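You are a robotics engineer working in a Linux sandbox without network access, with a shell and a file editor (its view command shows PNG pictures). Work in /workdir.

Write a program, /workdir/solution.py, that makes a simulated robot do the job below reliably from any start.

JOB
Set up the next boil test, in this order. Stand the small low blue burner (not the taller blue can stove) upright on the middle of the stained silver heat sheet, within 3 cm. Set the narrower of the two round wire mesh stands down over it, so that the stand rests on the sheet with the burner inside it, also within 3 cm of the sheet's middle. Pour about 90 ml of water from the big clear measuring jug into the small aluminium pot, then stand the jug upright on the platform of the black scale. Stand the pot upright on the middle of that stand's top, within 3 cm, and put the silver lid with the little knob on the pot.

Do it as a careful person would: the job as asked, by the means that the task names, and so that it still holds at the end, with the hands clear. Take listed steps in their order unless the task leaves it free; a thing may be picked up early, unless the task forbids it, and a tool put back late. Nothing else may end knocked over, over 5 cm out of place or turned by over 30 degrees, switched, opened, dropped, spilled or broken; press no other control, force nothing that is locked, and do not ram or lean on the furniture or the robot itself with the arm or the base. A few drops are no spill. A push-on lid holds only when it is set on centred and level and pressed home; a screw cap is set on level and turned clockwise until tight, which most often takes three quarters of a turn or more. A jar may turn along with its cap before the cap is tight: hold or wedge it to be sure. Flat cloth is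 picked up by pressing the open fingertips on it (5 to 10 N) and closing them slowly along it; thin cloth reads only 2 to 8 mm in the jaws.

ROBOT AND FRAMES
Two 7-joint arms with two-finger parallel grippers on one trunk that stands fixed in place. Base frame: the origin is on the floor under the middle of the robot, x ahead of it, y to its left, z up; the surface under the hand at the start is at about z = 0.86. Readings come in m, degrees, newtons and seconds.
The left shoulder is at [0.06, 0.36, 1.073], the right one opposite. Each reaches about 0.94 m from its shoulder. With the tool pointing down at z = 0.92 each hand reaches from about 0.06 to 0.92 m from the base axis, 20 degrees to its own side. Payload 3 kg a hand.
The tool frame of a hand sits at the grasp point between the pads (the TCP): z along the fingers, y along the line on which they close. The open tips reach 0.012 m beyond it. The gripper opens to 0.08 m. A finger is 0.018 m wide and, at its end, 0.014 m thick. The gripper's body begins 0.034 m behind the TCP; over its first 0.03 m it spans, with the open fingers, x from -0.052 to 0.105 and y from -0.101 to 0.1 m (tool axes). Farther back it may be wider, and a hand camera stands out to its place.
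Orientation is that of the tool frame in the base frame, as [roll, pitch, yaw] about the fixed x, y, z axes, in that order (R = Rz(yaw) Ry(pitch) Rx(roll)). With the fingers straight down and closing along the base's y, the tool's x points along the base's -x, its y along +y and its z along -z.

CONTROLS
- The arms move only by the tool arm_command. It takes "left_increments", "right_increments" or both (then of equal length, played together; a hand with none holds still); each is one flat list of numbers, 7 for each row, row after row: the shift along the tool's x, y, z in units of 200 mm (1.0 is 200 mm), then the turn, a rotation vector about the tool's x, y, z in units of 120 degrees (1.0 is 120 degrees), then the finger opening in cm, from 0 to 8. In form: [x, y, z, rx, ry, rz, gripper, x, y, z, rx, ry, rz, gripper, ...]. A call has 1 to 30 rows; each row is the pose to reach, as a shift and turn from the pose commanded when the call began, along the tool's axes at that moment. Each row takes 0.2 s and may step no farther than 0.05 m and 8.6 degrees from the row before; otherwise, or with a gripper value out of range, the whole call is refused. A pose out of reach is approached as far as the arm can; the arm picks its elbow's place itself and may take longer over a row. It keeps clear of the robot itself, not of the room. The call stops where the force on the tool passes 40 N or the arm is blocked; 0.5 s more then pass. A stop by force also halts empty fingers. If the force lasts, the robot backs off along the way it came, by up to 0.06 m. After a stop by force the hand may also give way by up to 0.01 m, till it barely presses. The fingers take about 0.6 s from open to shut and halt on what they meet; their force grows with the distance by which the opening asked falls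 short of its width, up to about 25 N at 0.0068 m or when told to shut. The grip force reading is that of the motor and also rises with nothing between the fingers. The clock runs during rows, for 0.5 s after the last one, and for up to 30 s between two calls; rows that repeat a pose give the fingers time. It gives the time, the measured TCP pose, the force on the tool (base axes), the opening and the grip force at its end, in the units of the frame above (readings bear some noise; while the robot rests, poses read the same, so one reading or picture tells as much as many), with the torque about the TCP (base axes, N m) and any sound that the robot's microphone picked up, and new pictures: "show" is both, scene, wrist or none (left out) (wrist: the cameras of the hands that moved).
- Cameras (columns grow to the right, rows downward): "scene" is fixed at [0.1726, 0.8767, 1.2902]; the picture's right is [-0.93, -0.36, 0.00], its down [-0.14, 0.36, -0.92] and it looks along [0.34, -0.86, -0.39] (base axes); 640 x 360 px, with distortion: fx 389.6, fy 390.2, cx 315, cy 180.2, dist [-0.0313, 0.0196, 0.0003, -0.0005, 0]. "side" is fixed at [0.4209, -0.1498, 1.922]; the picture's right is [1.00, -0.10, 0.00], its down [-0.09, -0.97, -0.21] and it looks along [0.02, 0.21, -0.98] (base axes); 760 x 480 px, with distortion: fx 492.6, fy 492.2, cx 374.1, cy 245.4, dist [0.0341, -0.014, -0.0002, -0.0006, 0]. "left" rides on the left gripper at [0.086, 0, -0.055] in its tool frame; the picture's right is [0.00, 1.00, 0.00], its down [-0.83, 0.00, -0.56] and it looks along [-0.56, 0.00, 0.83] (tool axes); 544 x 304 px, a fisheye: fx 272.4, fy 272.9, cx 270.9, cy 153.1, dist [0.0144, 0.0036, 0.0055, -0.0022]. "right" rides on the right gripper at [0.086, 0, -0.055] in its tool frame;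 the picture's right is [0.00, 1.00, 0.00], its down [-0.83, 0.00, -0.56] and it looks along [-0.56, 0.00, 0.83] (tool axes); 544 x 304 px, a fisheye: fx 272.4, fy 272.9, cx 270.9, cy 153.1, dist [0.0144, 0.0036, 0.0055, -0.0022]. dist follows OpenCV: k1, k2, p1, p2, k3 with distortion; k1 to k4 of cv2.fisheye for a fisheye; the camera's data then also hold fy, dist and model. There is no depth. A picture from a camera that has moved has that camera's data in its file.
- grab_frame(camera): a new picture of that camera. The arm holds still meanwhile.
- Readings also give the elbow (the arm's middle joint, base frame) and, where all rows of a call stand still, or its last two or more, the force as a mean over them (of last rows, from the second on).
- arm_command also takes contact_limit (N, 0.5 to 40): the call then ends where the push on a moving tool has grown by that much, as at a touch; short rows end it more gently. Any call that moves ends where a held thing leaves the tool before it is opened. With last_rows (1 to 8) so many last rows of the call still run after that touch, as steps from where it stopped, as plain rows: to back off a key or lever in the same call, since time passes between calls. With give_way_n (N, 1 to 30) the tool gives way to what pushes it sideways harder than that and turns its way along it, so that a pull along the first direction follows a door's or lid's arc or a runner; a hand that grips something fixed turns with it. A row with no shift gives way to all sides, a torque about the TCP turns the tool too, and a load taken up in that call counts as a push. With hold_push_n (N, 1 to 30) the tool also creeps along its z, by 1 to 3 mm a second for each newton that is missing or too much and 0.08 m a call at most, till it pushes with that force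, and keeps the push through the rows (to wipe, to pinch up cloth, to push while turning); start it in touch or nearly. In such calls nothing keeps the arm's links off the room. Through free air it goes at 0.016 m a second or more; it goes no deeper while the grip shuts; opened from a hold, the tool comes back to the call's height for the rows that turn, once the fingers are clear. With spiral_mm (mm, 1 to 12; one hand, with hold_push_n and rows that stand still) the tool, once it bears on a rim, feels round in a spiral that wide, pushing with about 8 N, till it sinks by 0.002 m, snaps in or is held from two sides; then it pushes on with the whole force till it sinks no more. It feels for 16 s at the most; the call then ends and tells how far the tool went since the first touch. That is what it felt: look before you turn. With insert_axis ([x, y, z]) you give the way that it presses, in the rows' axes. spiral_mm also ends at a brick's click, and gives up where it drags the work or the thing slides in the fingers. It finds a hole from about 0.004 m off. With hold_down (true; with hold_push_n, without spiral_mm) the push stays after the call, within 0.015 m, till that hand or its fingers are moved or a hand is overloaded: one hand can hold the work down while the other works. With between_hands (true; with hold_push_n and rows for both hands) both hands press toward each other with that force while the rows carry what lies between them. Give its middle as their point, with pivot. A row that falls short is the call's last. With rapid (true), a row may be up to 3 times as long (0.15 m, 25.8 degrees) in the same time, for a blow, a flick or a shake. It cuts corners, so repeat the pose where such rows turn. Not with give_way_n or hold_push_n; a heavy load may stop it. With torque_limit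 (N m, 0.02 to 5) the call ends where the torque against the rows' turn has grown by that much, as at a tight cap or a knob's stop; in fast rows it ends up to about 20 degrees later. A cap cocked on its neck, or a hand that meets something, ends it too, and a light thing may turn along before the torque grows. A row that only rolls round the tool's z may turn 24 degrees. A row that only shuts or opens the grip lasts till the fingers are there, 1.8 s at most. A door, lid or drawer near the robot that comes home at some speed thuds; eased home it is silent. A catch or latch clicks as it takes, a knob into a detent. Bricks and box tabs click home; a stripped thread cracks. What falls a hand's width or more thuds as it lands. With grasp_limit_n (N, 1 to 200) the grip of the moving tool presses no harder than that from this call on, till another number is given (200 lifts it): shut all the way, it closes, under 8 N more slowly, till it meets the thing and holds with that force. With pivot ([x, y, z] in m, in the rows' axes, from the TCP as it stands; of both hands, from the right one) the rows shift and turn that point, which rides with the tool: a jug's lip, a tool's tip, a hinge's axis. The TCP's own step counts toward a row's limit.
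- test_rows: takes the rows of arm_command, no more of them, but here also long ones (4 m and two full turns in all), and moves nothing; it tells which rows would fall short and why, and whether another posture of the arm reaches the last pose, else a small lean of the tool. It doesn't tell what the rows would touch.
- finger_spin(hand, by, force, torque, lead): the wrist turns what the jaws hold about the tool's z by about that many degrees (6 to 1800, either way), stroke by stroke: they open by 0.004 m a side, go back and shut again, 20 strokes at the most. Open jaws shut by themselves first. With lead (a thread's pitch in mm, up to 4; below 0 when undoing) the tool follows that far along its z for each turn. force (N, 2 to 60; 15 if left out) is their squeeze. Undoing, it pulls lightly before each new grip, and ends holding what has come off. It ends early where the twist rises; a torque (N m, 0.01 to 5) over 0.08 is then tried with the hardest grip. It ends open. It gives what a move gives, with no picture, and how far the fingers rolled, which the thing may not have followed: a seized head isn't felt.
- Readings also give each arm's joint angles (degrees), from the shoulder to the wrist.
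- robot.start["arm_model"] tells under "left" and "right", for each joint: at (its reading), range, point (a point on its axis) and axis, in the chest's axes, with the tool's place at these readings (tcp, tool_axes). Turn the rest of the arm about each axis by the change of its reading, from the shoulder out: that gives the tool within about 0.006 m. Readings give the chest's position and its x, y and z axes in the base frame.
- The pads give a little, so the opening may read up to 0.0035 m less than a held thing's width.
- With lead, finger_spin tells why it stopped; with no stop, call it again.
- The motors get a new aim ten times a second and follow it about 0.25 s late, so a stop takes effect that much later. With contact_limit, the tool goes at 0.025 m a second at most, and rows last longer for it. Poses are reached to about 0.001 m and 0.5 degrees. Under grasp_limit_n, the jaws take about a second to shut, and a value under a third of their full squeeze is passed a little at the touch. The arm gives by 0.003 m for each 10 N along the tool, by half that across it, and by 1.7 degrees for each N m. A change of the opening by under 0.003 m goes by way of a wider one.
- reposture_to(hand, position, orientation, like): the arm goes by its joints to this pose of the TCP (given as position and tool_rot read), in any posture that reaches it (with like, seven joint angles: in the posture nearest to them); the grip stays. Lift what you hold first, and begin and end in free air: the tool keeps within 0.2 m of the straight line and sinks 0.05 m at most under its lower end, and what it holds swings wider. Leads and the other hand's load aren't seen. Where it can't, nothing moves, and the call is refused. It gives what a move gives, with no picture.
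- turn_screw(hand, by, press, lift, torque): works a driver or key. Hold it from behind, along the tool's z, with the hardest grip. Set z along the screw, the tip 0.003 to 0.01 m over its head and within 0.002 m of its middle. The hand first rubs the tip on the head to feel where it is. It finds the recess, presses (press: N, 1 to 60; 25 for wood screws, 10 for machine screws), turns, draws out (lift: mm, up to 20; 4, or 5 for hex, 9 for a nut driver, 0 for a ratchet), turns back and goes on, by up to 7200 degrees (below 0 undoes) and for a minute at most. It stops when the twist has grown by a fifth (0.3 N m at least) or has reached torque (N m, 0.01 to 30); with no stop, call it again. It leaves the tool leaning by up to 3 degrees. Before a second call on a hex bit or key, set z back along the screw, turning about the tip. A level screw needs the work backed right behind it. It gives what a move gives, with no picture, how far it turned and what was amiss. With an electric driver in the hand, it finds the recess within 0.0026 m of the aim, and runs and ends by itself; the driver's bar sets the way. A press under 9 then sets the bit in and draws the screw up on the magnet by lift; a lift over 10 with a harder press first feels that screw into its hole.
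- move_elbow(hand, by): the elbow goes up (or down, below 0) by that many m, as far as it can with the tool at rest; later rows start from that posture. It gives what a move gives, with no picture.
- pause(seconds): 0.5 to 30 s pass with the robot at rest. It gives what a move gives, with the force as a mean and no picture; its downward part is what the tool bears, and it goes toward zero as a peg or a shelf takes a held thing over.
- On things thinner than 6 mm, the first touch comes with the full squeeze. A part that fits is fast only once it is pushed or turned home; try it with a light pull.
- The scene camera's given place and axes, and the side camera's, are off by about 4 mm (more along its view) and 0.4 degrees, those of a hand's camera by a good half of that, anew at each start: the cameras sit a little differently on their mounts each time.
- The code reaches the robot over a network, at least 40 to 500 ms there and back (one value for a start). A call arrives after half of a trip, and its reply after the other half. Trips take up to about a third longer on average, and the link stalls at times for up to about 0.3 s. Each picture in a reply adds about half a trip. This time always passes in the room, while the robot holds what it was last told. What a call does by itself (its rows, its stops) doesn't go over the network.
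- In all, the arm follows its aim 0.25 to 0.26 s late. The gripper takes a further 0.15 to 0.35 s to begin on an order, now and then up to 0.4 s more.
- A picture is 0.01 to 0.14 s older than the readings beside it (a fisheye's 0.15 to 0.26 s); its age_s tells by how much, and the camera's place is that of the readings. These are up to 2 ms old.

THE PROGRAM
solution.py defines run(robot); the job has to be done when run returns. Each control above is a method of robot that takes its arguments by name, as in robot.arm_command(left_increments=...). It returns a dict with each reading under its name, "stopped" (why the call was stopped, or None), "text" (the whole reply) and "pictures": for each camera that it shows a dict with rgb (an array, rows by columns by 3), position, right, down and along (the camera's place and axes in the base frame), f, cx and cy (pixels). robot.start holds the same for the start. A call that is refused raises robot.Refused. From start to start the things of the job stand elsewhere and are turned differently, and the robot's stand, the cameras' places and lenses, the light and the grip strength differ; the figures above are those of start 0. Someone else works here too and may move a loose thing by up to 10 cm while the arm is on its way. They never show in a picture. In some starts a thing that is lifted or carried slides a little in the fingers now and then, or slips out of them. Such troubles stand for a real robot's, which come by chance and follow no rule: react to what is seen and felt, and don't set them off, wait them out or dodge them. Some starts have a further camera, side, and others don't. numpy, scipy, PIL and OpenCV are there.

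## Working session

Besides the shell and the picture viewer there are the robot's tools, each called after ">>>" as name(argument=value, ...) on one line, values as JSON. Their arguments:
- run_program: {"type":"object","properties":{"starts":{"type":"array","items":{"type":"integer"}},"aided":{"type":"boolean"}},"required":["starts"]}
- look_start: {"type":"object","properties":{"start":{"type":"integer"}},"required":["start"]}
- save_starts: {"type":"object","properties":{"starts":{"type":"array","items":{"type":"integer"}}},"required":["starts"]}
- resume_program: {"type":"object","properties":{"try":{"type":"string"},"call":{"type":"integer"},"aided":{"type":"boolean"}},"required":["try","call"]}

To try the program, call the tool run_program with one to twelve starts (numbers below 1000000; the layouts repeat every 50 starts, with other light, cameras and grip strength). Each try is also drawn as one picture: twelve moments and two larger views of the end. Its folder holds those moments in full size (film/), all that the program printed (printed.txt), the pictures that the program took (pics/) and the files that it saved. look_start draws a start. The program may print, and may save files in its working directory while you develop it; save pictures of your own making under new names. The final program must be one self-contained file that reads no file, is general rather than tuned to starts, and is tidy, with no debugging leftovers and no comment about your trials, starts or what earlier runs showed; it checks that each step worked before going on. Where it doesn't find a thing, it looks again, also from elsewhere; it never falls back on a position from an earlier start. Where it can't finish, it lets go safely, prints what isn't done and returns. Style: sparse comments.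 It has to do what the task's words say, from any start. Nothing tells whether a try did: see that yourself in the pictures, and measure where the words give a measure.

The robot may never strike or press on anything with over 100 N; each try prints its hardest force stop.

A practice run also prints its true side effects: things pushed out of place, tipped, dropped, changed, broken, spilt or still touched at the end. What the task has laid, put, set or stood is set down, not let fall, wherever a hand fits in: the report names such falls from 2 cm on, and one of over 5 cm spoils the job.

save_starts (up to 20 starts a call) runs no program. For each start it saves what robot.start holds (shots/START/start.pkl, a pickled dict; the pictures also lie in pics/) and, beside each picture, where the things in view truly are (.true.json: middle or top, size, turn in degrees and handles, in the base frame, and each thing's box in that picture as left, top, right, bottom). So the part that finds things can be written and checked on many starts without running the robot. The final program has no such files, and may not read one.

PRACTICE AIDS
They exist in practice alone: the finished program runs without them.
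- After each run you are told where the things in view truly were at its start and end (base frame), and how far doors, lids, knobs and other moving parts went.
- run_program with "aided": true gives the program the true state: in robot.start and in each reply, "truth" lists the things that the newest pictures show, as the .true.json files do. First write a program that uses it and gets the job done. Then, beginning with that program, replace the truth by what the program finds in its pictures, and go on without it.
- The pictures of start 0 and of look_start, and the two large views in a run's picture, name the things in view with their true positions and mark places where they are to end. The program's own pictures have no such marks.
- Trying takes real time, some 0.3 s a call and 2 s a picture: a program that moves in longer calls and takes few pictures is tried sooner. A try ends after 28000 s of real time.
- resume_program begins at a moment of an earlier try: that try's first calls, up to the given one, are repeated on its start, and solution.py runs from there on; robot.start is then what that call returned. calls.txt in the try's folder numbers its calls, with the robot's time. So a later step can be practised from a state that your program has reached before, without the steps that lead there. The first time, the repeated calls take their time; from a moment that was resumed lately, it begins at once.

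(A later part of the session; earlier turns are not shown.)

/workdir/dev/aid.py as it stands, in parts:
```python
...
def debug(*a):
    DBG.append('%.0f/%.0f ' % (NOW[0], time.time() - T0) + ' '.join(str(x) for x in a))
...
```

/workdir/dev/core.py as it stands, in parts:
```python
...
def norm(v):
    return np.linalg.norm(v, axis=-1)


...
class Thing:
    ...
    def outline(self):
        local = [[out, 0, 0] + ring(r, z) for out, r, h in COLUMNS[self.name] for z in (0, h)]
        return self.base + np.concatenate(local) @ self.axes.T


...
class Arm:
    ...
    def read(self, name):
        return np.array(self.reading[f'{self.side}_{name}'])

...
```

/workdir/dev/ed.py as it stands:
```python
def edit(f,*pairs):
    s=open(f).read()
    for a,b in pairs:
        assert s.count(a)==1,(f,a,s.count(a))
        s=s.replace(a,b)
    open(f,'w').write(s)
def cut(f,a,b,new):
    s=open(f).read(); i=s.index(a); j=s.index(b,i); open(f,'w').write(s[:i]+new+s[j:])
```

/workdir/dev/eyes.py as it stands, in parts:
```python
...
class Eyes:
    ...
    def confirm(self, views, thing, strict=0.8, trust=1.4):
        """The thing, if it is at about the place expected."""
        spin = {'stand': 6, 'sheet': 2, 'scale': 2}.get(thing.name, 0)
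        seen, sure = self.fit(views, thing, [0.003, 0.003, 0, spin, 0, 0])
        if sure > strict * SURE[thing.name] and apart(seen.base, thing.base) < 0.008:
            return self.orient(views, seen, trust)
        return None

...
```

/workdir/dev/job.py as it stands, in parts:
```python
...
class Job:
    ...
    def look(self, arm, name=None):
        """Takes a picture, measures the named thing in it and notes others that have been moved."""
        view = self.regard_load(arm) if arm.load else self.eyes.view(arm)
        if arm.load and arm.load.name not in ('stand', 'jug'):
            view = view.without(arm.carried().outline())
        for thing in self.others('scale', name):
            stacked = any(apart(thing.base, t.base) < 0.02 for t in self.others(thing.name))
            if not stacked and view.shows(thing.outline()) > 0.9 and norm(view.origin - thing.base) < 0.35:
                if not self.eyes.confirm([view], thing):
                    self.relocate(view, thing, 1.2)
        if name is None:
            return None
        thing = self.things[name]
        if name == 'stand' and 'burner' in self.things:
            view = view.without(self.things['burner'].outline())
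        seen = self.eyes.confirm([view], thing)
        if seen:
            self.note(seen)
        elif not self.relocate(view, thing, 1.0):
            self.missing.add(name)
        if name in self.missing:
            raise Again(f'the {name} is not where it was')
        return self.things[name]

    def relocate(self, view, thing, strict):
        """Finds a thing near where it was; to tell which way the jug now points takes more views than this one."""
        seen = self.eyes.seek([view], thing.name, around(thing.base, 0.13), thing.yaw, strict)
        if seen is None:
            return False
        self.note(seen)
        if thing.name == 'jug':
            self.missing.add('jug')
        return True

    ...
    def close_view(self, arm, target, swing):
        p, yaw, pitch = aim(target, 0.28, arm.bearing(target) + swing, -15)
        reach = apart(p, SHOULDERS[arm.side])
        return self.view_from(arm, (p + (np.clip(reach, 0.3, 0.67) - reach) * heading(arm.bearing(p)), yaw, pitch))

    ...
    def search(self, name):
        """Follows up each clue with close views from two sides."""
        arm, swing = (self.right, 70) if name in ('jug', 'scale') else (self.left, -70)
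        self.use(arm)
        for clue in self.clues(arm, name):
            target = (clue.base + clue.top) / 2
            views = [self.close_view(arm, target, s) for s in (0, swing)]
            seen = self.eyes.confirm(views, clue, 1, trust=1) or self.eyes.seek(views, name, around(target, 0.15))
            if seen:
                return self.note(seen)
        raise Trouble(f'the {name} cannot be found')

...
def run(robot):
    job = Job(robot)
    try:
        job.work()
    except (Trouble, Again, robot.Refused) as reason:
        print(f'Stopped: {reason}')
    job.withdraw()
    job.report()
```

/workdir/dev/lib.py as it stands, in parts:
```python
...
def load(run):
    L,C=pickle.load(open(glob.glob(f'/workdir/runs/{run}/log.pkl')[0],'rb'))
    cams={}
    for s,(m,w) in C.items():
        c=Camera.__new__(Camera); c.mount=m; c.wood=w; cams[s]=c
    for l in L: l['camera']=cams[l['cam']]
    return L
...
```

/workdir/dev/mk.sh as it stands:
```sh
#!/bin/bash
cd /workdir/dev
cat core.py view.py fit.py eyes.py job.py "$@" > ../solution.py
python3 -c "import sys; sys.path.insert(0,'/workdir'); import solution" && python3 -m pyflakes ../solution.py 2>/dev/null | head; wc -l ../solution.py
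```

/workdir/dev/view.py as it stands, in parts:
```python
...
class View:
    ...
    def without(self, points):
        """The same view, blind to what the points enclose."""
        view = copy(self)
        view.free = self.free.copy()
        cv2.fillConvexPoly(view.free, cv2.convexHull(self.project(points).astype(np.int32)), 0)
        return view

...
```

```bash
cd /workdir/dev; cat > m1.py <<'E'
import glob,re,collections,numpy as np,sys
SURE = {'sheet': 0.7, 'scale': 0.7, 'burner': 0.57, 'lid': 0.6, 'pot': 0.55, 'stand': 0.44, 'jug': 0.49}
D=collections.defaultdict(list)
for f in sorted(sum((glob.glob(f'/workdir/runs/{r}*/dbg.txt') for r in sys.argv[1:]),[])):
    L=open(f).read().split('\n'); tag=None; step=None; blocks=[]
    for l in L:
        m=re.search(r' == (\S+)',l)
        if m: step=m[1]
        m=re.search(r' pic \d+ (\S+)',l)
        if m: blocks.append([step,m[1],[]])
        m=re.search(r'fit (\w+) (\S+) shift \[(.*?)\] err \[(.*?)\]',l)
        if m and blocks: blocks[-1][2].append((m[1],float(m[2]),np.array(m[4].split(),float)))
    for step,tag,fits in blocks:
        if not fits: continue
        if tag.startswith('look<') or tag.startswith('regard'):
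            n,s,e=fits[-1]
            if tag.startswith('regard') and 'look' not in tag: s=max(x[1] for x in fits)
            D[(step,'<'.join(tag.split('<')[:2]),n)].append((s,np.linalg.norm(e[:2]),f.split('/')[-2]))
for k,v in sorted(D.items()):
    s=np.array([x[0] for x in v]); e=np.array([x[1] for x in v])
    if len(v)>8: print(k,len(v),'min %.2f p10 %.2f med %.2f thr %.2f'%(s.min(),np.percentile(s,10),np.median(s),0.8*SURE[k[2]]),'err p90 %.1f max %.1f'%(np.percentile(e,90),e.max()),v[np.argmin(s)][2][:])
E
python3 m1.py 026 027 028
```

```text
('move_aside', 'look<hold', 'pot') 47 min 0.57 p10 0.59 med 0.62 thr 0.44 err p90 1.1 max 1.3 028_start78
('move_aside', 'look<set_down', 'pot') 22 min 0.59 p10 0.63 med 0.73 thr 0.44 err p90 1.0 max 1.2 028_start79
('move_aside', 'regard_load<hold', 'pot') 22 min 0.66 p10 0.68 med 0.69 thr 0.44 err p90 4.6 max 4.9 027_start51
('move_aside', 'regard_load<set_down', 'pot') 22 min 0.65 p10 0.66 med 0.68 thr 0.44 err p90 4.1 max 4.9 027_start76
('place_burner', 'look<hold', 'burner') 44 min 0.66 p10 0.72 med 0.75 thr 0.46 err p90 1.0 max 1.4 028_start66
('place_burner', 'look<set_down', 'burner') 21 min 0.64 p10 0.65 med 0.67 thr 0.46 err p90 0.9 max 1.1 028_start79
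('place_burner', 'regard_load<hold', 'burner') 22 min 0.68 p10 0.69 med 0.70 thr 0.46 err p90 2.1 max 3.1 028_start79
('place_burner', 'regard_load<look', 'burner') 21 min 0.66 p10 0.67 med 0.70 thr 0.46 err p90 2.4 max 3.7 027_start58
('place_burner', 'regard_load<set_down', 'burner') 21 min 0.63 p10 0.65 med 0.67 thr 0.46 err p90 2.9 max 3.2 028_start79
('place_jug', 'look<set_down', 'jug') 22 min 0.47 p10 0.49 med 0.56 thr 0.39 err p90 1.5 max 1.8 028_start79
('place_jug', 'regard_load<set_down', 'jug') 22 min 0.47 p10 0.48 med 0.55 thr 0.39 err p90 3.9 max 7.0 028_start69
('place_lid', 'look<hold', 'lid') 46 min 0.78 p10 0.79 med 0.80 thr 0.48 err p90 1.4 max 1.7 026_start30
('place_lid', 'look<set_down', 'lid') 22 min 0.67 p10 0.69 med 0.72 thr 0.48 err p90 1.6 max 1.7 028_start78
('place_lid', 'regard_load<hold', 'lid') 22 min 0.65 p10 0.69 med 0.75 thr 0.48 err p90 1.3 max 2.6 028_start79
('place_lid', 'regard_load<look', 'pot') 22 min 0.63 p10 0.64 med 0.68 thr 0.44 err p90 1.3 max 1.5 027_start54
('place_lid', 'regard_load<set_down', 'lid') 22 min 0.61 p10 0.64 med 0.69 thr 0.48 err p90 1.8 max 1.8 028_start62
('place_pot', 'look<hold', 'pot') 46 min 0.51 p10 0.55 med 0.65 thr 0.44 err p90 1.2 max 1.5 028_start79
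('place_pot', 'look<set_down', 'pot') 22 min 0.61 p10 0.64 med 0.67 thr 0.44 err p90 1.5 max 1.7 028_start67
('place_pot', 'regard_load<hold', 'pot') 23 min 0.61 p10 0.65 med 0.68 thr 0.44 err p90 4.7 max 5.6 028_start75
('place_pot', 'regard_load<look', 'stand') 22 min 0.48 p10 0.49 med 0.53 thr 0.35 err p90 1.0 max 1.9 028_start61
('place_pot', 'regard_load<set_down', 'pot') 22 min 0.67 p10 0.68 med 0.70 thr 0.44 err p90 3.9 max 4.8 027_start51
('place_stand', 'look<hold', 'stand') 46 min 0.35 p10 0.60 med 0.66 thr 0.35 err p90 1.0 max 173.6 026_start72
('place_stand', 'look<set_down', 'stand') 22 min 0.49 p10 0.51 med 0.57 thr 0.35 err p90 1.1 max 1.3 028_start67
('place_stand', 'regard_load<hold', 'stand') 22 min 0.64 p10 0.66 med 0.70 thr 0.35 err p90 0.9 max 1.2 027_start51
('place_stand', 'regard_load<look', 'burner') 22 min 0.60 p10 0.61 med 0.64 thr 0.46 err p90 1.4 max 1.6 028_start62
('place_stand', 'regard_load<set_down', 'stand') 22 min 0.59 p10 0.60 med 0.62 thr 0.35 err p90 1.1 max 2.4 028_start78
('pour', 'look<hold', 'jug') 44 min 0.61 p10 0.62 med 0.66 thr 0.39 err p90 1.7 max 1.8 028_start67
('pour', 'regard_load<hold', 'jug') 22 min 0.56 p10 0.61 med 0.65 thr 0.39 err p90 3.7 max 6.2 027_start76
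('pour', 'regard_load<look', 'pot') 22 min 0.58 p10 0.63 med 0.70 thr 0.44 err p90 2.0 max 2.4 028_start63
```

```bash
cd /workdir/dev; cat > fault2.py <<'E'


_sd = Job.set_down
def _sd2(self, arm, *a, **k):
    n = arm.load.name
    _sd(self, arm, *a, **k)
    self.missing.add(n); debug('DOUBT', n)
Job.set_down = _sd2
E
./mk.sh aid.py fault2.py
```

```text
1350 ../solution.py
```

>>> run_program(starts=[80,82,83,129], aided=true)

```text
start 80: the program ran to its end; ended at 382 s after 163 calls; force stops 0; side effects: none; picture: runs/029_start80/film.png
truly, at the start (base frame, m): small blue burner middle [0.368, 0.128, 0.871], turned -136.0 degrees; aluminium heat sheet middle [0.694, 0.229, 0.861], turned -90.0 degrees; small mesh pot stand middle [0.739, 0.268, 0.88], turned -62.0 degrees; water jug middle [0.402, -0.035, 0.932], turned -45.0 degrees; aluminium pot middle [0.711, 0.163, 0.891], turned -90.0 degrees; scale platform top [0.512, -0.22, 0.878], turned -90.0 degrees; small mesh pot stand top top [0.739, 0.268, 0.898], turned -90.0 degrees; aluminium pot lid middle [0.518, 0.358, 0.87], turned -160.0 degrees; scale power button middle [0.432, -0.177, 0.876], slid to -0.0 (shut 0.0, open 0.002); black digital scale middle [0.49, -0.22, 0.869], turned -90.0 degrees; enamel mug middle [0.7, -0.27, 0.9], turned -120.0 degrees; white bottle cap middle [0.74, -0.145, 0.867], turned -90.0 degrees; square mesh trivet middle [0.695, 0.495, 0.861], turned -82.0 degrees; scale tare button middle [0.432, -0.263, 0.876], slid to -0.0 (shut 0.0, open 0.002); teaspoon middle [0.605, -0.3, 0.867], turned -87.0 degrees; thermometer probe middle [0.856, 0.122, 0.981], turned -90.0 degrees
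truly, at the end (base frame, m): small blue burner middle [0.687, 0.227, 0.873], turned -87.0 degrees; aluminium heat sheet middle [0.694, 0.229, 0.861], turned -90.0 degrees; small mesh pot stand middle [0.686, 0.227, 0.88], turned -62.0 degrees; water jug middle [0.402, -0.035, 0.932], turned -45.0 degrees; aluminium pot middle [0.63, 0.008, 0.889], turned -90.0 degrees; scale platform top [0.512, -0.22, 0.878], turned -90.0 degrees; small mesh pot stand top top [0.686, 0.227, 0.898], turned -90.0 degrees; aluminium pot lid middle [0.518, 0.358, 0.87], turned -160.0 degrees; scale tare button middle [0.432, -0.263, 0.876], slid to -0.0 (shut 0.0, open 0.002); black digital scale middle [0.49, -0.22, 0.869], turned -90.0 degrees; scale power button middle [0.432, -0.177, 0.876], slid to -0.0 (shut 0.0, open 0.002); teaspoon middle [0.605, -0.3, 0.867], turned -87.0 degrees; sponge middle [0.64, -0.465, 0.876]
truly, parts that move: scale power button slides from 0 (shut) to 2 (open) mm: -0 at the start, -0 to -0 on the way, -0 at the end; scale tare button slides from 0 (shut) to 2 (open) mm: -0 at the start, -0 to -0 on the way, -0 at the end; lighter trigger slides from 0 (shut) to 3 (open) mm: -0 at the start, -0 to -0 on the way, -0 at the end; kit bin lid turns from 0 (shut) to 110 (open) degrees: -0 at the start, -0 to -0 on the way, -0 at the end
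Stopped: the stand cannot be found
Not done: the water in the pot; the jug on the scale; the pot on the stand; the lid on the pot; finding the stand again
Water poured, by weight: 0 ml
382/786 end water 0.0 setbacks []

start 82: the program ran to its end; ended at 331 s after 147 calls; force stops 0; side effects: none; picture: runs/029_start82/film.png
truly, at the start (base frame, m): small blue burner middle [0.337, 0.158, 0.871], turned 80.0 degrees; aluminium heat sheet middle [0.694, 0.179, 0.861], turned -90.0 degrees; small mesh pot stand middle [0.739, 0.218, 0.88], turned -62.0 degrees; water jug middle [0.403, 0.027, 0.932], turned -171.0 degrees; aluminium pot middle [0.711, 0.113, 0.891], turned -90.0 degrees; scale platform top [0.512, -0.27, 0.878], turned -90.0 degrees; small mesh pot stand top top [0.739, 0.218, 0.898], turned -90.0 degrees; aluminium pot lid middle [0.451, 0.46, 0.87], turned 103.0 degrees; square mesh trivet middle [0.695, 0.445, 0.861], turned -82.0 degrees; scale power button middle [0.432, -0.227, 0.876], slid to -0.0 (shut 0.0, open 0.002); green fuel cap middle [0.875, 0.535, 0.984], turned -75.0 degrees; lighter trigger middle [0.617, 0.64, 0.881], slid to -0.0 (shut 0.0, open 0.003); black digital scale middle [0.49, -0.27, 0.869], turned -90.0 degrees; small measuring cup middle [0.795, 0.455, 0.88], turned -70.0 degrees; green long lighter middle [0.619, 0.613, 0.87], turned -86.0 degrees; scale tare button middle [0.432, -0.313, 0.876], slid to -0.0 (shut 0.0, open 0.002)
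truly, at the end (base frame, m): small blue burner middle [0.688, 0.178, 0.873], turned 110.0 degrees; aluminium heat sheet middle [0.694, 0.179, 0.861], turned -90.0 degrees; small mesh pot stand middle [0.688, 0.179, 0.88], turned -63.0 degrees; water jug middle [0.403, 0.027, 0.932], turned -171.0 degrees; aluminium pot middle [0.632, -0.042, 0.889], turned -91.0 degrees; scale platform top [0.512, -0.27, 0.878], turned -90.0 degrees; small mesh pot stand top top [0.688, 0.179, 0.898], turned -91.0 degrees; aluminium pot lid middle [0.451, 0.46, 0.87], turned 103.0 degrees; scale tare button middle [0.432, -0.313, 0.876], slid to -0.0 (shut 0.0, open 0.002); scale power button middle [0.432, -0.227, 0.876], slid to -0.0 (shut 0.0, open 0.002); black digital scale middle [0.49, -0.27, 0.869], turned -90.0 degrees; teaspoon middle [0.605, -0.35, 0.867], turned -87.0 degrees; sponge middle [0.64, -0.515, 0.876]; lighter trigger middle [0.617, 0.64, 0.881], slid to -0.0 (shut 0.0, open 0.003); enamel mug middle [0.7, -0.32, 0.9], turned -120.0 degrees
truly, parts that move: scale power button slides from 0 (shut) to 2 (open) mm: -0 at the start, -0 to -0 on the way, -0 at the end; lighter trigger slides from 0 (shut) to 3 (open) mm: -0 at the start, -0 to -0 on the way, -0 at the end; scale tare button slides from 0 (shut) to 2 (open) mm: -0 at the start, -0 to -0 on the way, -0 at the end; kit bin lid turns from 0 (shut) to 110 (open) degrees: -0 at the start, -0 to -0 on the way, -0 at the end
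Stopped: the stand cannot be found
Not done: the water in the pot; the jug on the scale; the pot on the stand; the lid on the pot; finding the stand again
Water poured, by weight: 0 ml
331/715 end water 0.0 setbacks []

start 83: the program ran to its end; ended at 322 s after 138 calls; force stops 0; side effects: none; picture: runs/029_start83/film.png
truly, at the start (base frame, m): small blue burner middle [0.498, 0.276, 0.871], turned -5.0 degrees; aluminium heat sheet middle [0.694, 0.179, 0.861], turned -90.0 degrees; small mesh pot stand middle [0.739, 0.218, 0.88], turned -62.0 degrees; water jug middle [0.412, -0.092, 0.932], turned -168.0 degrees; aluminium pot middle [0.711, 0.113, 0.891], turned -90.0 degrees; scale platform top [0.512, -0.27, 0.878], turned -90.0 degrees; small mesh pot stand top top [0.739, 0.218, 0.898], turned -90.0 degrees; aluminium pot lid middle [0.355, 0.081, 0.87], turned 43.0 degrees; black digital scale middle [0.49, -0.27, 0.869], turned -90.0 degrees; scale power button middle [0.432, -0.227, 0.876], slid to -0.0 (shut 0.0, open 0.002); scale tare button middle [0.432, -0.313, 0.876], slid to -0.0 (shut 0.0, open 0.002); enamel mug middle [0.7, -0.32, 0.9], turned -120.0 degrees; white bottle cap middle [0.74, -0.195, 0.867], turned -90.0 degrees; teaspoon middle [0.605, -0.35, 0.867], turned -87.0 degrees; square mesh trivet middle [0.695, 0.445, 0.861], turned -82.0 degrees; thermometer power button middle [0.847, -0.235, 0.888], slid to -0.0 (shut 0.0, open 0.002)
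truly, at the end (base frame, m): small blue burner middle [0.685, 0.177, 0.873], turned -5.0 degrees; aluminium heat sheet middle [0.694, 0.179, 0.861], turned -90.0 degrees; small mesh pot stand middle [0.684, 0.178, 0.88], turned -62.0 degrees; water jug middle [0.412, -0.092, 0.932], turned -168.0 degrees; aluminium pot middle [0.525, 0.123, 0.889], turned -90.0 degrees; scale platform top [0.512, -0.27, 0.878], turned -90.0 degrees; small mesh pot stand top top [0.684, 0.178, 0.898], turned -90.0 degrees; aluminium pot lid middle [0.355, 0.081, 0.87], turned 43.0 degrees; scale tare button middle [0.432, -0.313, 0.876], slid to -0.0 (shut 0.0, open 0.002); scale power button middle [0.432, -0.227, 0.876], slid to -0.0 (shut 0.0, open 0.002); black digital scale middle [0.49, -0.27, 0.869], turned -90.0 degrees; teaspoon middle [0.605, -0.35, 0.867], turned -87.0 degrees; sponge middle [0.64, -0.515, 0.876]; lighter trigger middle [0.617, 0.64, 0.881], slid to -0.0 (shut 0.0, open 0.003)
truly, parts that move: scale power button slides from 0 (shut) to 2 (open) mm: -0 at the start, -0 to -0 on the way, -0 at the end; scale tare button slides from 0 (shut) to 2 (open) mm: -0 at the start, -0 to -0 on the way, -0 at the end; thermometer power button slides from 0 (shut) to 2 (open) mm: -0 at the start, -0 to -0 on the way, -0 at the end; lighter trigger slides from 0 (shut) to 3 (open) mm: -0 at the start, -0 to -0 on the way, -0 at the end
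Trying again: the stand has moved
Stopped: the stand cannot be found
Not done: the water in the pot; the jug on the scale; the pot on the stand; the lid on the pot; finding the stand again
Water poured, by weight: 0 ml
322/685 end water 0.0 setbacks ['the stand has moved ']

start 129: the program ran to its end; ended at 318 s after 144 calls; force stops 0; side effects: none; picture: runs/029_start129/film.png
truly, at the start (base frame, m): small blue burner middle [0.419, 0.117, 0.871], turned 15.0 degrees; aluminium heat sheet middle [0.694, 0.079, 0.861], turned -90.0 degrees; small mesh pot stand middle [0.739, 0.118, 0.88], turned -62.0 degrees; water jug middle [0.39, -0.154, 0.932], turned -30.0 degrees; aluminium pot middle [0.711, 0.013, 0.891], turned -90.0 degrees; scale platform top [0.512, -0.37, 0.878], turned -90.0 degrees; small mesh pot stand top top [0.739, 0.118, 0.898], turned -90.0 degrees; aluminium pot lid middle [0.362, 0.276, 0.87], turned -55.0 degrees; square mesh trivet middle [0.695, 0.345, 0.861], turned -82.0 degrees; enamel mug middle [0.7, -0.42, 0.9], turned -120.0 degrees; white bottle cap middle [0.74, -0.295, 0.867], turned -90.0 degrees; black digital scale middle [0.49, -0.37, 0.869], turned -90.0 degrees; scale power button middle [0.432, -0.327, 0.876], slid to -0.0 (shut 0.0, open 0.002); small measuring cup middle [0.795, 0.355, 0.88], turned -70.0 degrees; kit bin lid middle [0.938, -0.175, 1.023], turned to -0.0 degrees (shut 0.0, open 110.0); teaspoon middle [0.605, -0.45, 0.867], turned -87.0 degrees
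truly, at the end (base frame, m): small blue burner middle [0.687, 0.077, 0.873], turned 14.0 degrees; aluminium heat sheet middle [0.694, 0.079, 0.861], turned -90.0 degrees; small mesh pot stand middle [0.686, 0.078, 0.88], turned -63.0 degrees; water jug middle [0.39, -0.154, 0.932], turned -30.0 degrees; aluminium pot middle [0.633, -0.038, 0.891], turned -90.0 degrees; scale platform top [0.512, -0.37, 0.878], turned -90.0 degrees; small mesh pot stand top top [0.686, 0.078, 0.898], turned -91.0 degrees; aluminium pot lid middle [0.362, 0.276, 0.87], turned -55.0 degrees; scale tare button middle [0.432, -0.413, 0.876], slid to -0.0 (shut 0.0, open 0.002); scale power button middle [0.432, -0.327, 0.876], slid to -0.0 (shut 0.0, open 0.002); black digital scale middle [0.49, -0.37, 0.869], turned -90.0 degrees; teaspoon middle [0.605, -0.45, 0.867], turned -87.0 degrees; lighter trigger middle [0.617, 0.54, 0.881], slid to -0.0 (shut 0.0, open 0.003); green long lighter middle [0.619, 0.513, 0.87], turned -86.0 degrees; enamel mug middle [0.7, -0.42, 0.9], turned -120.0 degrees; sponge middle [0.64, -0.615, 0.876]
truly, parts that move: scale power button slides from 0 (shut) to 2 (open) mm: -0 at the start, -0 to -0 on the way, -0 at the end; kit bin lid turns from 0 (shut) to 110 (open) degrees: -0 at the start, -0 to -0 on the way, -0 at the end; lighter trigger slides from 0 (shut) to 3 (open) mm: -0 at the start, -0 to -0 on the way, -0 at the end; scale tare button slides from 0 (shut) to 2 (open) mm: -0 at the start, -0 to -0 on the way, -0 at the end; stopwatch start button slides from 0 (shut) to 2 (open) mm: -0 at the start, -0 to -0 on the way, -0 at the end
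Stopped: the stand cannot be found
Not done: the water in the pot; the jug on the scale; the pot on the stand; the lid on the pot; finding the stand again
Water poured, by weight: 0 ml
318/684 end water 0.0 setbacks []
```

```bash
cd /workdir/dev; for d in ../runs/029*; do echo "# $d"; awk '/DOUBT/{p=1} /== (place|pour)/{p=0} p' $d/dbg.txt | grep -v " pic " | sed 's#/[0-9]* # #; s/shift \[[^]]*\]//' | cut -c1-70 | grep -v DOUBT | tr '\n' ';'; echo; done
```

```text
# ../runs/029_start129
123 == search pot;132   fit pot 0.70  err [-1.4  0.1  0.3] 1d tilt 0 ;132   orient pot 36->32 err [-1.4  0.1  0.3] -3d tilt 0;180 == search burner;188   fit burner 0.68  err [-0.6  0.8  0. ] tilt 0 ;230 == search stand;239   fit stand 0.25  err [ 1.  -9.7  0.3] -9d tilt 0 ;239   seek stand;239   fit stand 0.29  err [153.9 -65.6  -1.7] -14d tilt 0 ;249   seek stand;249   fit stand 0.37  err [  3.3 211.4  -1.7] 63d tilt 0 ;260   seek stand;260   fit stand 0.33  err [ 80.2 495.7  -1.7] -57d tilt 0 ;268   seek stand;268   fit stand 0.35  err [-219.5 -136.7   -1.7] -31d tilt 0 ;279   seek stand;279   fit stand 0.33  err [ -1.4 272.3  -1.7] -52d tilt 0 ;289   seek stand;289   fit stand 0.38  err [ -58.9 -110.6    0.3] 10d tilt 0 ;307   fit stand 0.30  err [ -59.8 -114.7    0.3] 3d tilt 0 ;307   seek stand;307   fit stand 0.37  err [-1.4 -0.8  0.3] 17d tilt 0 ;318 end water 0.0 setbacks [];
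# ../runs/029_start80
131 == search pot;140   fit pot 0.82  err [ 0.1 -0.6  0.3] 1d tilt 0 ;140   orient pot 36->32 err [ 0.1 -0.6  0.3] -3d tilt 0;198 == search burner;207   fit burner 0.70  err [0.1 0.3 0. ] tilt 0 ;256 == search stand;266   fit stand 0.38  err [-0.6 -0.3  0.3] 8d tilt 0 ;266   seek stand;266   fit stand 0.34  err [150.1 -60.7  -1.7] -10d tilt 0 ;277   seek stand;277   fit stand 0.34  err [-216.7 -138.2   -1.7] 1d tilt 0 ;288   seek stand;288   fit stand 0.41  err [-163.5  -11.8   -1.7] -23d tilt 0 ;306   fit stand 0.29  err [-165.5   -9.1   -1.7] -11d tilt 0 ;306   seek stand;306   fit stand 0.33  err [-214.9 -132.9   -1.7] 8d tilt 0 ;317   seek stand;317   fit stand 0.39  err [-216.8 -140.    -1.7] -51d tilt 0 ;333   fit stand 0.33  err [-214.7 -136.8   -1.7] -61d tilt 0 ;333   seek stand;333   fit stand 0.33  err [-171.7  -15.    -1.7] 13d tilt 0 ;345   seek stand;345   fit stand 0.33  err [-317.3  202.6   -1.7] -37d tilt 0 ;354   seek stand;354   fit stand 0.38  err [180.7  35.6  -1.7] -14d tilt 0 ;371   fit stand 0.29  err [178.6  37.3  -1.7] -10d tilt 0 ;371   seek stand;371   fit stand 0.38  err [197.3 -25.3  -1.7] 58d tilt 0 ;382 end water 0.0 setbacks [];
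# ../runs/029_start82
126 == search pot;135   fit pot 0.78  err [-0.7 -0.8  0.3] 0d tilt 0 ;192 == search burner;201   fit burner 0.64  err [-0.4 -0.4  0. ] tilt 0 ;244 == search stand;253   fit stand 0.27  err [ 1.1 -5.   0.3] -8d tilt 0 ;253   seek stand;253   fit stand 0.29  err [150.2 -69.2  -1.7] -38d tilt 0 ;264   seek stand;264   fit stand 0.31  err [-387.5   56.1   -1.7] -59d tilt 0 ;274   seek stand;274   fit stand 0.36  err [-166.   -10.5   -1.7] -15d tilt 0 ;285   seek stand;285   fit stand 0.46  err [-278.1 -140.2   -1.7] -83d tilt 0 ;301   fit stand 0.26  err [-276.2 -138.6   -1.7] 89d tilt 0 ;301   seek stand;301   fit stand 0.28  err [-168.   -17.1   -1.7] -57d tilt 0 ;312   seek stand;312   fit stand 0.33  err [-56.7 224.9  -1.7] -18d tilt 0 ;322   seek stand;322   fit stand 0.36  err [ -63.3 -214.    -1.7] -46d tilt 0 ;331 end water 0.0 setbacks [];
# ../runs/029_start83
128 == search pot;138   fit pot 0.77  err [-0.3 -1.3  0.3] 1d tilt 0 ;138   orient pot 36->32 err [-0.3 -1.3  0.3] -3d tilt 0;189 == search burner;198   fit burner 0.70  err [-0.  -0.4  0. ] tilt 0 ;249 == search stand;259   fit stand 0.33  err [-0.4 -1.2  0.3] 4d tilt 0 ;259   seek stand;259   fit stand 0.34  err [156.  -61.7  -1.7] 30d tilt 0 ;270   seek stand;270   fit stand 0.34  err [-313.9 -392.6   -1.7] -1d tilt 0 ;281   seek stand;281   fit stand 0.32  err [-167.7  132.7   -1.7] -51d tilt 0 ;291   seek stand;291   fit stand 0.37  err [-217.  -141.6   -1.7] 35d tilt 0 ;303   seek stand;303   fit stand 0.34  err [-55.  224.   -1.7] -1d tilt 0 ;312   seek stand;312   fit stand 0.33  err [183.2  30.4  -1.7] -15d tilt 0 ;322 end water 0.0 setbacks ['the stand has moved '];
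```

```bash
cd /workdir/dev; python3 - <<'E'
from ed import *
edit('job.py',
("""        thing = self.things[name]
        if name == 'stand' and 'burner' in self.things:
            view = view.without(self.things['burner'].outline())
        seen = self.eyes.confirm([view], thing)
""", """        thing, view = self.things[name], self.sifted(view, name)
        seen = self.eyes.confirm([view], thing)
"""),
("""    def relocate(self, view, thing, strict):""", """    def sifted(self, view, name):
        \"\"\"The view without the burner if the stand is looked for, since it shows through the mesh.\"\"\"
        return view.without(self.things['burner'].outline()) if name == 'stand' and 'burner' in self.things else view

    def relocate(self, view, thing, strict):"""),
("""            views = [self.close_view(arm, target, s) for s in (0, swing)]
""", """            views = [self.sifted(self.close_view(arm, target, s), name) for s in (0, swing)]
"""),
("""    except (Trouble, Again, robot.Refused) as reason:
        print(f'Stopped: {reason}')""", """    except Exception as reason:
        print(f'Stopped: {reason}')"""))
E
sed -i "s/    self.missing.add(n); debug('DOUBT', n)/    if n != 'burner' and (n != 'pot' or self.poured): self.missing.add(n); debug('DOUBT', n)/" fault2.py
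awk 'length>120' job.py; ./mk.sh aid.py fault2.py
```

```text
1352 ../solution.py
```

>>> run_program(starts=[80,82,129,85], aided=true)

```text
start 80: the program ran to its end; ended at 369 s after 152 calls; force stops 0; side effects: none; picture: runs/030_start80/film.png
truly, at the start (base frame, m): small blue burner middle [0.368, 0.128, 0.871], turned -136.0 degrees; aluminium heat sheet middle [0.694, 0.229, 0.861], turned -90.0 degrees; small mesh pot stand middle [0.739, 0.268, 0.88], turned -62.0 degrees; water jug middle [0.402, -0.035, 0.932], turned -45.0 degrees; aluminium pot middle [0.711, 0.163, 0.891], turned -90.0 degrees; scale platform top [0.512, -0.22, 0.878], turned -90.0 degrees; small mesh pot stand top top [0.739, 0.268, 0.898], turned -90.0 degrees; aluminium pot lid middle [0.518, 0.358, 0.87], turned -160.0 degrees; scale power button middle [0.432, -0.177, 0.876], slid to -0.0 (shut 0.0, open 0.002); black digital scale middle [0.49, -0.22, 0.869], turned -90.0 degrees; enamel mug middle [0.7, -0.27, 0.9], turned -120.0 degrees; white bottle cap middle [0.74, -0.145, 0.867], turned -90.0 degrees; square mesh trivet middle [0.695, 0.495, 0.861], turned -82.0 degrees; scale tare button middle [0.432, -0.263, 0.876], slid to -0.0 (shut 0.0, open 0.002); teaspoon middle [0.605, -0.3, 0.867], turned -87.0 degrees; thermometer probe middle [0.856, 0.122, 0.981], turned -90.0 degrees
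truly, at the end (base frame, m): small blue burner middle [0.685, 0.227, 0.873], turned -86.0 degrees; aluminium heat sheet middle [0.694, 0.229, 0.861], turned -90.0 degrees; small mesh pot stand middle [0.687, 0.228, 0.88], turned -63.0 degrees; water jug middle [0.402, -0.035, 0.932], turned -45.0 degrees; aluminium pot middle [0.63, 0.007, 0.889], turned -90.0 degrees; scale platform top [0.512, -0.22, 0.878], turned -90.0 degrees; small mesh pot stand top top [0.687, 0.228, 0.898], turned -91.0 degrees; aluminium pot lid middle [0.518, 0.358, 0.87], turned -160.0 degrees; scale tare button middle [0.432, -0.263, 0.876], slid to -0.0 (shut 0.0, open 0.002); black digital scale middle [0.49, -0.22, 0.869], turned -90.0 degrees; scale power button middle [0.432, -0.177, 0.876], slid to -0.0 (shut 0.0, open 0.002); teaspoon middle [0.605, -0.3, 0.867], turned -87.0 degrees; sponge middle [0.64, -0.465, 0.876]
truly, parts that move: scale power button slides from 0 (shut) to 2 (open) mm: -0 at the start, -0 to -0 on the way, -0 at the end; scale tare button slides from 0 (shut) to 2 (open) mm: -0 at the start, -0 to -0 on the way, -0 at the end; lighter trigger slides from 0 (shut) to 3 (open) mm: -0 at the start, -0 to -0 on the way, -0 at the end; kit bin lid turns from 0 (shut) to 110 (open) degrees: -0 at the start, -0 to -0 on the way, -0 at the end
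Stopped: the stand cannot be found
Not done: the water in the pot; the jug on the scale; the pot on the stand; the lid on the pot; finding the stand again
Water poured, by weight: 0 ml
369/592 end water 0.0 setbacks []

start 82: the program ran to its end; ended at 316 s after 135 calls; force stops 0; side effects: none; picture: runs/030_start82/film.png
truly, at the start (base frame, m): small blue burner middle [0.337, 0.158, 0.871], turned 80.0 degrees; aluminium heat sheet middle [0.694, 0.179, 0.861], turned -90.0 degrees; small mesh pot stand middle [0.739, 0.218, 0.88], turned -62.0 degrees; water jug middle [0.403, 0.027, 0.932], turned -171.0 degrees; aluminium pot middle [0.711, 0.113, 0.891], turned -90.0 degrees; scale platform top [0.512, -0.27, 0.878], turned -90.0 degrees; small mesh pot stand top top [0.739, 0.218, 0.898], turned -90.0 degrees; aluminium pot lid middle [0.451, 0.46, 0.87], turned 103.0 degrees; square mesh trivet middle [0.695, 0.445, 0.861], turned -82.0 degrees; scale power button middle [0.432, -0.227, 0.876], slid to -0.0 (shut 0.0, open 0.002); green fuel cap middle [0.875, 0.535, 0.984], turned -75.0 degrees; lighter trigger middle [0.617, 0.64, 0.881], slid to -0.0 (shut 0.0, open 0.003); black digital scale middle [0.49, -0.27, 0.869], turned -90.0 degrees; small measuring cup middle [0.795, 0.455, 0.88], turned -70.0 degrees; green long lighter middle [0.619, 0.613, 0.87], turned -86.0 degrees; scale tare button middle [0.432, -0.313, 0.876], slid to -0.0 (shut 0.0, open 0.002)
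truly, at the end (base frame, m): small blue burner middle [0.686, 0.178, 0.873], turned 110.0 degrees; aluminium heat sheet middle [0.694, 0.179, 0.861], turned -90.0 degrees; small mesh pot stand middle [0.686, 0.178, 0.88], turned -62.0 degrees; water jug middle [0.403, 0.027, 0.932], turned -171.0 degrees; aluminium pot middle [0.632, -0.043, 0.889], turned -92.0 degrees; scale platform top [0.512, -0.27, 0.878], turned -90.0 degrees; small mesh pot stand top top [0.686, 0.178, 0.898], turned -90.0 degrees; aluminium pot lid middle [0.451, 0.46, 0.87], turned 103.0 degrees; scale tare button middle [0.432, -0.313, 0.876], slid to -0.0 (shut 0.0, open 0.002); scale power button middle [0.432, -0.227, 0.876], slid to -0.0 (shut 0.0, open 0.002); black digital scale middle [0.49, -0.27, 0.869], turned -90.0 degrees; teaspoon middle [0.605, -0.35, 0.867], turned -87.0 degrees; sponge middle [0.64, -0.515, 0.876]; lighter trigger middle [0.617, 0.64, 0.881], slid to -0.0 (shut 0.0, open 0.003); enamel mug middle [0.7, -0.32, 0.9], turned -120.0 degrees
truly, parts that move: scale power button slides from 0 (shut) to 2 (open) mm: -0 at the start, -0 to -0 on the way, -0 at the end; lighter trigger slides from 0 (shut) to 3 (open) mm: -0 at the start, -0 to -0 on the way, -0 at the end; scale tare button slides from 0 (shut) to 2 (open) mm: -0 at the start, -0 to -0 on the way, -0 at the end; kit bin lid turns from 0 (shut) to 110 (open) degrees: -0 at the start, -0 to -0 on the way, -0 at the end
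Trying again: the pot has moved
Stopped: the stand cannot be found
Not done: the water in the pot; the jug on the scale; the pot on the stand; the lid on the pot; finding the stand again
Water poured, by weight: 0 ml
316/532 end water 0.0 setbacks ['the pot has moved ']

start 129: the program ran to its end; ended at 301 s after 135 calls; force stops 0; side effects: none; picture: runs/030_start129/film.png
truly, at the start (base frame, m): small blue burner middle [0.419, 0.117, 0.871], turned 15.0 degrees; aluminium heat sheet middle [0.694, 0.079, 0.861], turned -90.0 degrees; small mesh pot stand middle [0.739, 0.118, 0.88], turned -62.0 degrees; water jug middle [0.39, -0.154, 0.932], turned -30.0 degrees; aluminium pot middle [0.711, 0.013, 0.891], turned -90.0 degrees; scale platform top [0.512, -0.37, 0.878], turned -90.0 degrees; small mesh pot stand top top [0.739, 0.118, 0.898], turned -90.0 degrees; aluminium pot lid middle [0.362, 0.276, 0.87], turned -55.0 degrees; square mesh trivet middle [0.695, 0.345, 0.861], turned -82.0 degrees; enamel mug middle [0.7, -0.42, 0.9], turned -120.0 degrees; white bottle cap middle [0.74, -0.295, 0.867], turned -90.0 degrees; black digital scale middle [0.49, -0.37, 0.869], turned -90.0 degrees; scale power button middle [0.432, -0.327, 0.876], slid to -0.0 (shut 0.0, open 0.002); small measuring cup middle [0.795, 0.355, 0.88], turned -70.0 degrees; kit bin lid middle [0.938, -0.175, 1.023], turned to -0.0 degrees (shut 0.0, open 110.0); teaspoon middle [0.605, -0.45, 0.867], turned -87.0 degrees
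truly, at the end (base frame, m): small blue burner middle [0.686, 0.078, 0.873], turned 14.0 degrees; aluminium heat sheet middle [0.694, 0.079, 0.861], turned -90.0 degrees; small mesh pot stand middle [0.685, 0.077, 0.88], turned -62.0 degrees; water jug middle [0.39, -0.154, 0.932], turned -30.0 degrees; aluminium pot middle [0.631, -0.038, 0.891], turned -90.0 degrees; scale platform top [0.512, -0.37, 0.878], turned -90.0 degrees; small mesh pot stand top top [0.685, 0.077, 0.898], turned -90.0 degrees; aluminium pot lid middle [0.362, 0.276, 0.87], turned -55.0 degrees; scale tare button middle [0.432, -0.413, 0.876], slid to -0.0 (shut 0.0, open 0.002); scale power button middle [0.432, -0.327, 0.876], slid to -0.0 (shut 0.0, open 0.002); black digital scale middle [0.49, -0.37, 0.869], turned -90.0 degrees; teaspoon middle [0.605, -0.45, 0.867], turned -87.0 degrees; lighter trigger middle [0.617, 0.54, 0.881], slid to -0.0 (shut 0.0, open 0.003); green long lighter middle [0.619, 0.513, 0.87], turned -86.0 degrees; enamel mug middle [0.7, -0.42, 0.9], turned -120.0 degrees; sponge middle [0.64, -0.615, 0.876]
truly, parts that move: scale power button slides from 0 (shut) to 2 (open) mm: -0 at the start, -0 to -0 on the way, -0 at the end; kit bin lid turns from 0 (shut) to 110 (open) degrees: -0 at the start, -0 to -0 on the way, -0 at the end; lighter trigger slides from 0 (shut) to 3 (open) mm: -0 at the start, -0 to -0 on the way, -0 at the end; scale tare button slides from 0 (shut) to 2 (open) mm: -0 at the start, -0 to -0 on the way, -0 at the end; stopwatch start button slides from 0 (shut) to 2 (open) mm: -0 at the start, -0 to -0 on the way, -0 at the end
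Stopped: the stand cannot be found
Not done: the water in the pot; the jug on the scale; the pot on the stand; the lid on the pot; finding the stand again
Water poured, by weight: 0 ml
301/496 end water 0.0 setbacks []

start 85: the program ran to its end; ended at 351 s after 135 calls; force stops 0; side effects: none; picture: runs/030_start85/film.png
truly, at the start (base frame, m): small blue burner middle [0.421, 0.154, 0.871], turned -93.0 degrees; aluminium heat sheet middle [0.744, 0.23, 0.861], turned -90.0 degrees; small mesh pot stand middle [0.789, 0.268, 0.88], turned -62.0 degrees; water jug middle [0.534, 0.075, 0.932], turned 98.0 degrees; aluminium pot middle [0.761, 0.163, 0.891], turned -90.0 degrees; scale platform top [0.562, -0.22, 0.878], turned -90.0 degrees; small mesh pot stand top top [0.789, 0.268, 0.898], turned -90.0 degrees; aluminium pot lid middle [0.399, 0.239, 0.87], turned 160.0 degrees; scale power button middle [0.482, -0.177, 0.876], slid to -0.0 (shut 0.0, open 0.002); black digital scale middle [0.54, -0.22, 0.869], turned -90.0 degrees; scale tare button middle [0.482, -0.263, 0.876], slid to -0.0 (shut 0.0, open 0.002); enamel mug middle [0.75, -0.27, 0.9], turned -120.0 degrees; white bottle cap middle [0.79, -0.145, 0.867], turned -90.0 degrees; teaspoon middle [0.655, -0.3, 0.867], turned -87.0 degrees
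truly, at the end (base frame, m): small blue burner middle [0.734, 0.227, 0.873], turned -53.0 degrees; aluminium heat sheet middle [0.744, 0.229, 0.861], turned -90.0 degrees; small mesh pot stand middle [0.734, 0.228, 0.88], turned -63.0 degrees; water jug middle [0.534, 0.075, 0.932], turned 98.0 degrees; aluminium pot middle [0.651, -0.052, 0.889], turned -90.0 degrees; scale platform top [0.562, -0.22, 0.878], turned -90.0 degrees; small mesh pot stand top top [0.734, 0.228, 0.898], turned -91.0 degrees; aluminium pot lid middle [0.399, 0.239, 0.87], turned 160.0 degrees; scale tare button middle [0.482, -0.263, 0.876], slid to -0.0 (shut 0.0, open 0.002); scale power button middle [0.482, -0.177, 0.876], slid to -0.0 (shut 0.0, open 0.002); black digital scale middle [0.54, -0.22, 0.869], turned -90.0 degrees; teaspoon middle [0.655, -0.3, 0.867], turned -87.0 degrees; sponge middle [0.69, -0.465, 0.876]
truly, parts that move: scale power button slides from 0 (shut) to 2 (open) mm: -0 at the start, -0 to -0 on the way, -0 at the end; scale tare button slides from 0 (shut) to 2 (open) mm: -0 at the start, -0 to -0 on the way, -0 at the end; kit bin lid turns from 0 (shut) to 110 (open) degrees: -0 at the start, -0 to -0 on the way, -0 at the end; thermometer power button slides from 0 (shut) to 2 (open) mm: -0 at the start, -0 to -0 on the way, -0 at the end; lighter trigger slides from 0 (shut) to 3 (open) mm: -0 at the start, -0 to -0 on the way, -0 at the end
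Stopped: the stand cannot be found
Not done: the water in the pot; the jug on the scale; the pot on the stand; the lid on the pot; finding the stand again
Water poured, by weight: 0 ml
350/553 end water 0.0 setbacks []
```

```bash
cd /workdir/dev; for d in ../runs/030*; do echo "# $d"; awk '/DOUBT/{p=1} /== (place|pour)/{p=0} p' $d/dbg.txt | grep -v " pic " | sed 's#/[0-9]* # #; s/shift \[[^]]*\]//' | cut -c1-70 | grep -v DOUBT | head -30 | tr '\n' ';'; echo; done
```

```text
# ../runs/030_start129
209 == search stand;218   fit stand 0.29  err [-1.1  0.1  0.3] 4d tilt 0 ;218   seek stand;218   fit stand 0.29  err [152.3 -64.8  -1.7] -36d tilt 0 ;230   seek stand;230   fit stand 0.34  err [  6.8 260.7  -1.7] 8d tilt 0 ;240   seek stand;240   fit stand 0.32  err [ 81.6 497.1  -1.7] -59d tilt 0 ;251   seek stand;251   fit stand 0.35  err [-218.7 -136.    -1.7] -33d tilt 0 ;263   seek stand;263   fit stand 0.32  err [-17.9 332.3  -1.7] 73d tilt 0 ;272   seek stand;272   fit stand 0.37  err [ -60.3 -109.     0.3] 7d tilt 0 ;290   fit stand 0.29  err [ -61.2 -113.3    0.3] -6d tilt 0 ;290   seek stand;290   fit stand 0.39  err [-1.1 -0.1  0.3] 12d tilt 0 ;301 end water 0.0 setbacks [];
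# ../runs/030_start80
241 == search stand;251   fit stand 0.38  err [-1.1 -0.2  0.3] 7d tilt 0 ;251   seek stand;251   fit stand 0.34  err [153.4 -70.5  -1.7] -67d tilt 0 ;263   seek stand;263   fit stand 0.34  err [-169.2   57.5   -1.7] -38d tilt 0 ;274   seek stand;274   fit stand 0.41  err [-164.2  -12.9   -1.7] -20d tilt 0 ;292   fit stand 0.29  err [-166.2  -10.1   -1.7] -10d tilt 0 ;292   seek stand;292   fit stand 0.32  err [-216.1 -133.2   -1.7] 10d tilt 0 ;304   seek stand;304   fit stand 0.39  err [-218.1 -141.    -1.7] -51d tilt 0 ;320   fit stand 0.33  err [-212.8 -136.8   -1.7] -29d tilt 0 ;320   seek stand;320   fit stand 0.33  err [-172.6  -16.4   -1.7] 12d tilt 0 ;331   seek stand;331   fit stand 0.34  err [-318.8  205.9   -1.7] -38d tilt 0 ;341   seek stand;341   fit stand 0.38  err [179.2  33.9  -1.7] -13d tilt 0 ;360   fit stand 0.29  err [179.8  35.7  -1.7] 3d tilt 0 ;360   seek stand;360   fit stand 0.40  err [ 170.3 -114.9   -1.7] -14d tilt 0 ;369 end water 0.0 setbacks [];
# ../runs/030_start82
226 == search stand;236   fit stand 0.25  err [-1.2 -0.7  0.3] 2d tilt 0 ;236   seek stand;236   fit stand 0.30  err [156.2 -64.   -1.7] 15d tilt 0 ;248   seek stand;248   fit stand 0.35  err [-416.8   49.3   -1.7] 60d tilt 0 ;259   seek stand;259   fit stand 0.36  err [-164.4   -9.9   -1.7] -16d tilt 0 ;269   seek stand;269   fit stand 0.46  err [-276.1 -139.5   -1.7] -83d tilt 0 ;284   fit stand 0.26  err [-275.9 -138.    -1.7] -85d tilt 0 ;284   seek stand;284   fit stand 0.28  err [-166.3  -16.1   -1.7] -58d tilt 0 ;296   seek stand;296   fit stand 0.32  err [-53.9 225.5  -1.7] -26d tilt 0 ;306   seek stand;306   fit stand 0.34  err [ -61.3 -214.2   -1.7] -48d tilt 0 ;316 end water 0.0 setbacks ['the pot has moved '];
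# ../runs/030_start85
254 == search stand;265   fit stand 0.34  err [-0.4 -0.4  0.3] 2d tilt 0 ;265   seek stand;265   fit stand 0.33  err [150.7 -61.3  -1.7] -7d tilt 0 ;278   seek stand;278   fit stand 0.37  err [-418.7   14.4   -1.7] 41d tilt 0 ;289   seek stand;289   fit stand 0.38  err [-161.9  -12.    -1.7] -34d tilt 0 ;305   fit stand 0.28  err [-171.2  -10.2   -1.7] -29d tilt 0 ;305   seek stand;305   fit stand 0.28  err [-163.2  -10.    -1.7] -11d tilt 0 ;317   seek stand;317   fit stand 0.33  err [ -50.3 -521.9   -1.7] -68d tilt 0 ;329   seek stand;329   fit stand 0.30  err [-24.4 328.5  -1.7] -83d tilt 0 ;340   seek stand;340   fit stand 0.34  err [-168.   126.3   -1.7] -31d tilt 0 ;350 end water 0.0 setbacks [];
```

```bash
cd /workdir/dev; cat lib.py; cat > s1.py <<'E'
from lib import *
import sys
ims=[]
for run in ('030_start82','030_start129','030_start80','030_start85'):
    LOG,cams=pickle.load(open(f'/workdir/runs/{run}/log.pkl','rb'))
    idx=[i for i,e in enumerate(LOG) if 'close_view' in e['tag']][:2]
    idx=[idx[0]-1]+idx
    row=[]
    for i in idx:
        e=LOG[i]; v=mkview(e,cams) if 'mkview' in globals() else None
        print(run,i,e['tag'])
    break
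E
python3 s1.py
```

```text
import sys, pickle, glob, os
_D='/workdir/dev/'
for _f in ('core.py','view.py','fit.py','eyes.py','job.py'):
    exec(compile(open(_D+_f).read(),_f,'exec'))
from mont import mont
def load(run):
    L,C=pickle.load(open(glob.glob(f'/workdir/runs/{run}/log.pkl')[0],'rb'))
    cams={}
    for s,(m,w) in C.items():
        c=Camera.__new__(Camera); c.mount=m; c.wood=w; cams[s]=c
    for l in L: l['camera']=cams[l['cam']]
    return L
def mk(l):
    s=l['state']; h=l['cam']
    tool=(np.array(s[h+'_position']),Rotation.from_euler('xyz',s[h+'_tool_rot'],degrees=True).as_matrix())
    return View(l['pic'],l['camera'],tool,s[h+'_opening'])
def zoom(v,centre,half_px=80,k=4,curves=(),img=None,txt=''):
    c=v.project(np.asarray(centre)); x0=int(c[0]-half_px); y0=int(c[1]-half_px)
    M=np.array([[k,0,-k*x0],[0,k,-k*y0]],float)
    im=cv2.warpAffine(v.picture['rgb'][...,::-1].copy() if img is None else img,M,(int(2*half_px*k),int(2*half_px*k)),flags=cv2.INTER_CUBIC)
    cols=[(0,255,0),(0,0,255),(255,255,0),(0,255,255),(255,0,255),(255,128,0)]
    for i,P in enumerate(curves):
        for p in (v.project(P)-[x0,y0])*k: cv2.circle(im,(int(round(p[0])),int(round(p[1]))),1,cols[i%6],-1)
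    cv2.putText(im,txt,(3,12),0,0.45,(0,255,255))
    return im
NAMES = {'burner': 'small blue burner', 'stand': 'small mesh pot stand', 'pot': 'aluminium pot', 'lid': 'aluminium pot lid', 'jug': 'water jug', 'scale': 'scale platform','sheet':'aluminium heat sheet'}
def true_pose(T,name):
    t=T[NAMES[name]]
    if name=='scale': return np.array([*t['top'],t['yaw']+90,0,0])
    if name=='sheet': return np.array([t['centre'][0]+0.001,t['centre'][1]+0.0055,SHEET,t['yaw']+90,0,0])
    hh={'burner':0.011,'lid':0.0105,'pot':0.0293,'stand':0.0183,'jug':0.0723}[name]
    b=at(t['centre'],t['centre'][2]-hh); yaw=t['yaw']
    for z in (TABLE,SHEET,PLATFORM):
        if abs(b[2]-z)<0.0009: b[2]=z
    if name=='jug': b=b-0.0145*heading(yaw)
    if name=='pot': b=b-0.0051*heading(yaw+90)-0.0018*heading(yaw); yaw+=125
    return np.array([*b,yaw,0,0])
def model_pts(v,cues,pose):
    out=[]
    lean=turn([pose[4],pose[5],0],1)
    for c in cues:
        if c.kind in PATCHES: continue
        yaw=azimuth(lean.T@(v.origin-pose[:3])) if c.facing else pose[3]
        out.append(pose[:3]+c.points@(lean@turn(UP,yaw)).T)
    return out
def bgr(l): return l['pic']['rgb'][...,::-1].copy()
np.set_printoptions(precision=2,suppress=True,linewidth=200)
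030_start82 25 look<set_down<g
030_start82 26 view_from<close_view<search
030_start82 27 view_from<close_view<search
```

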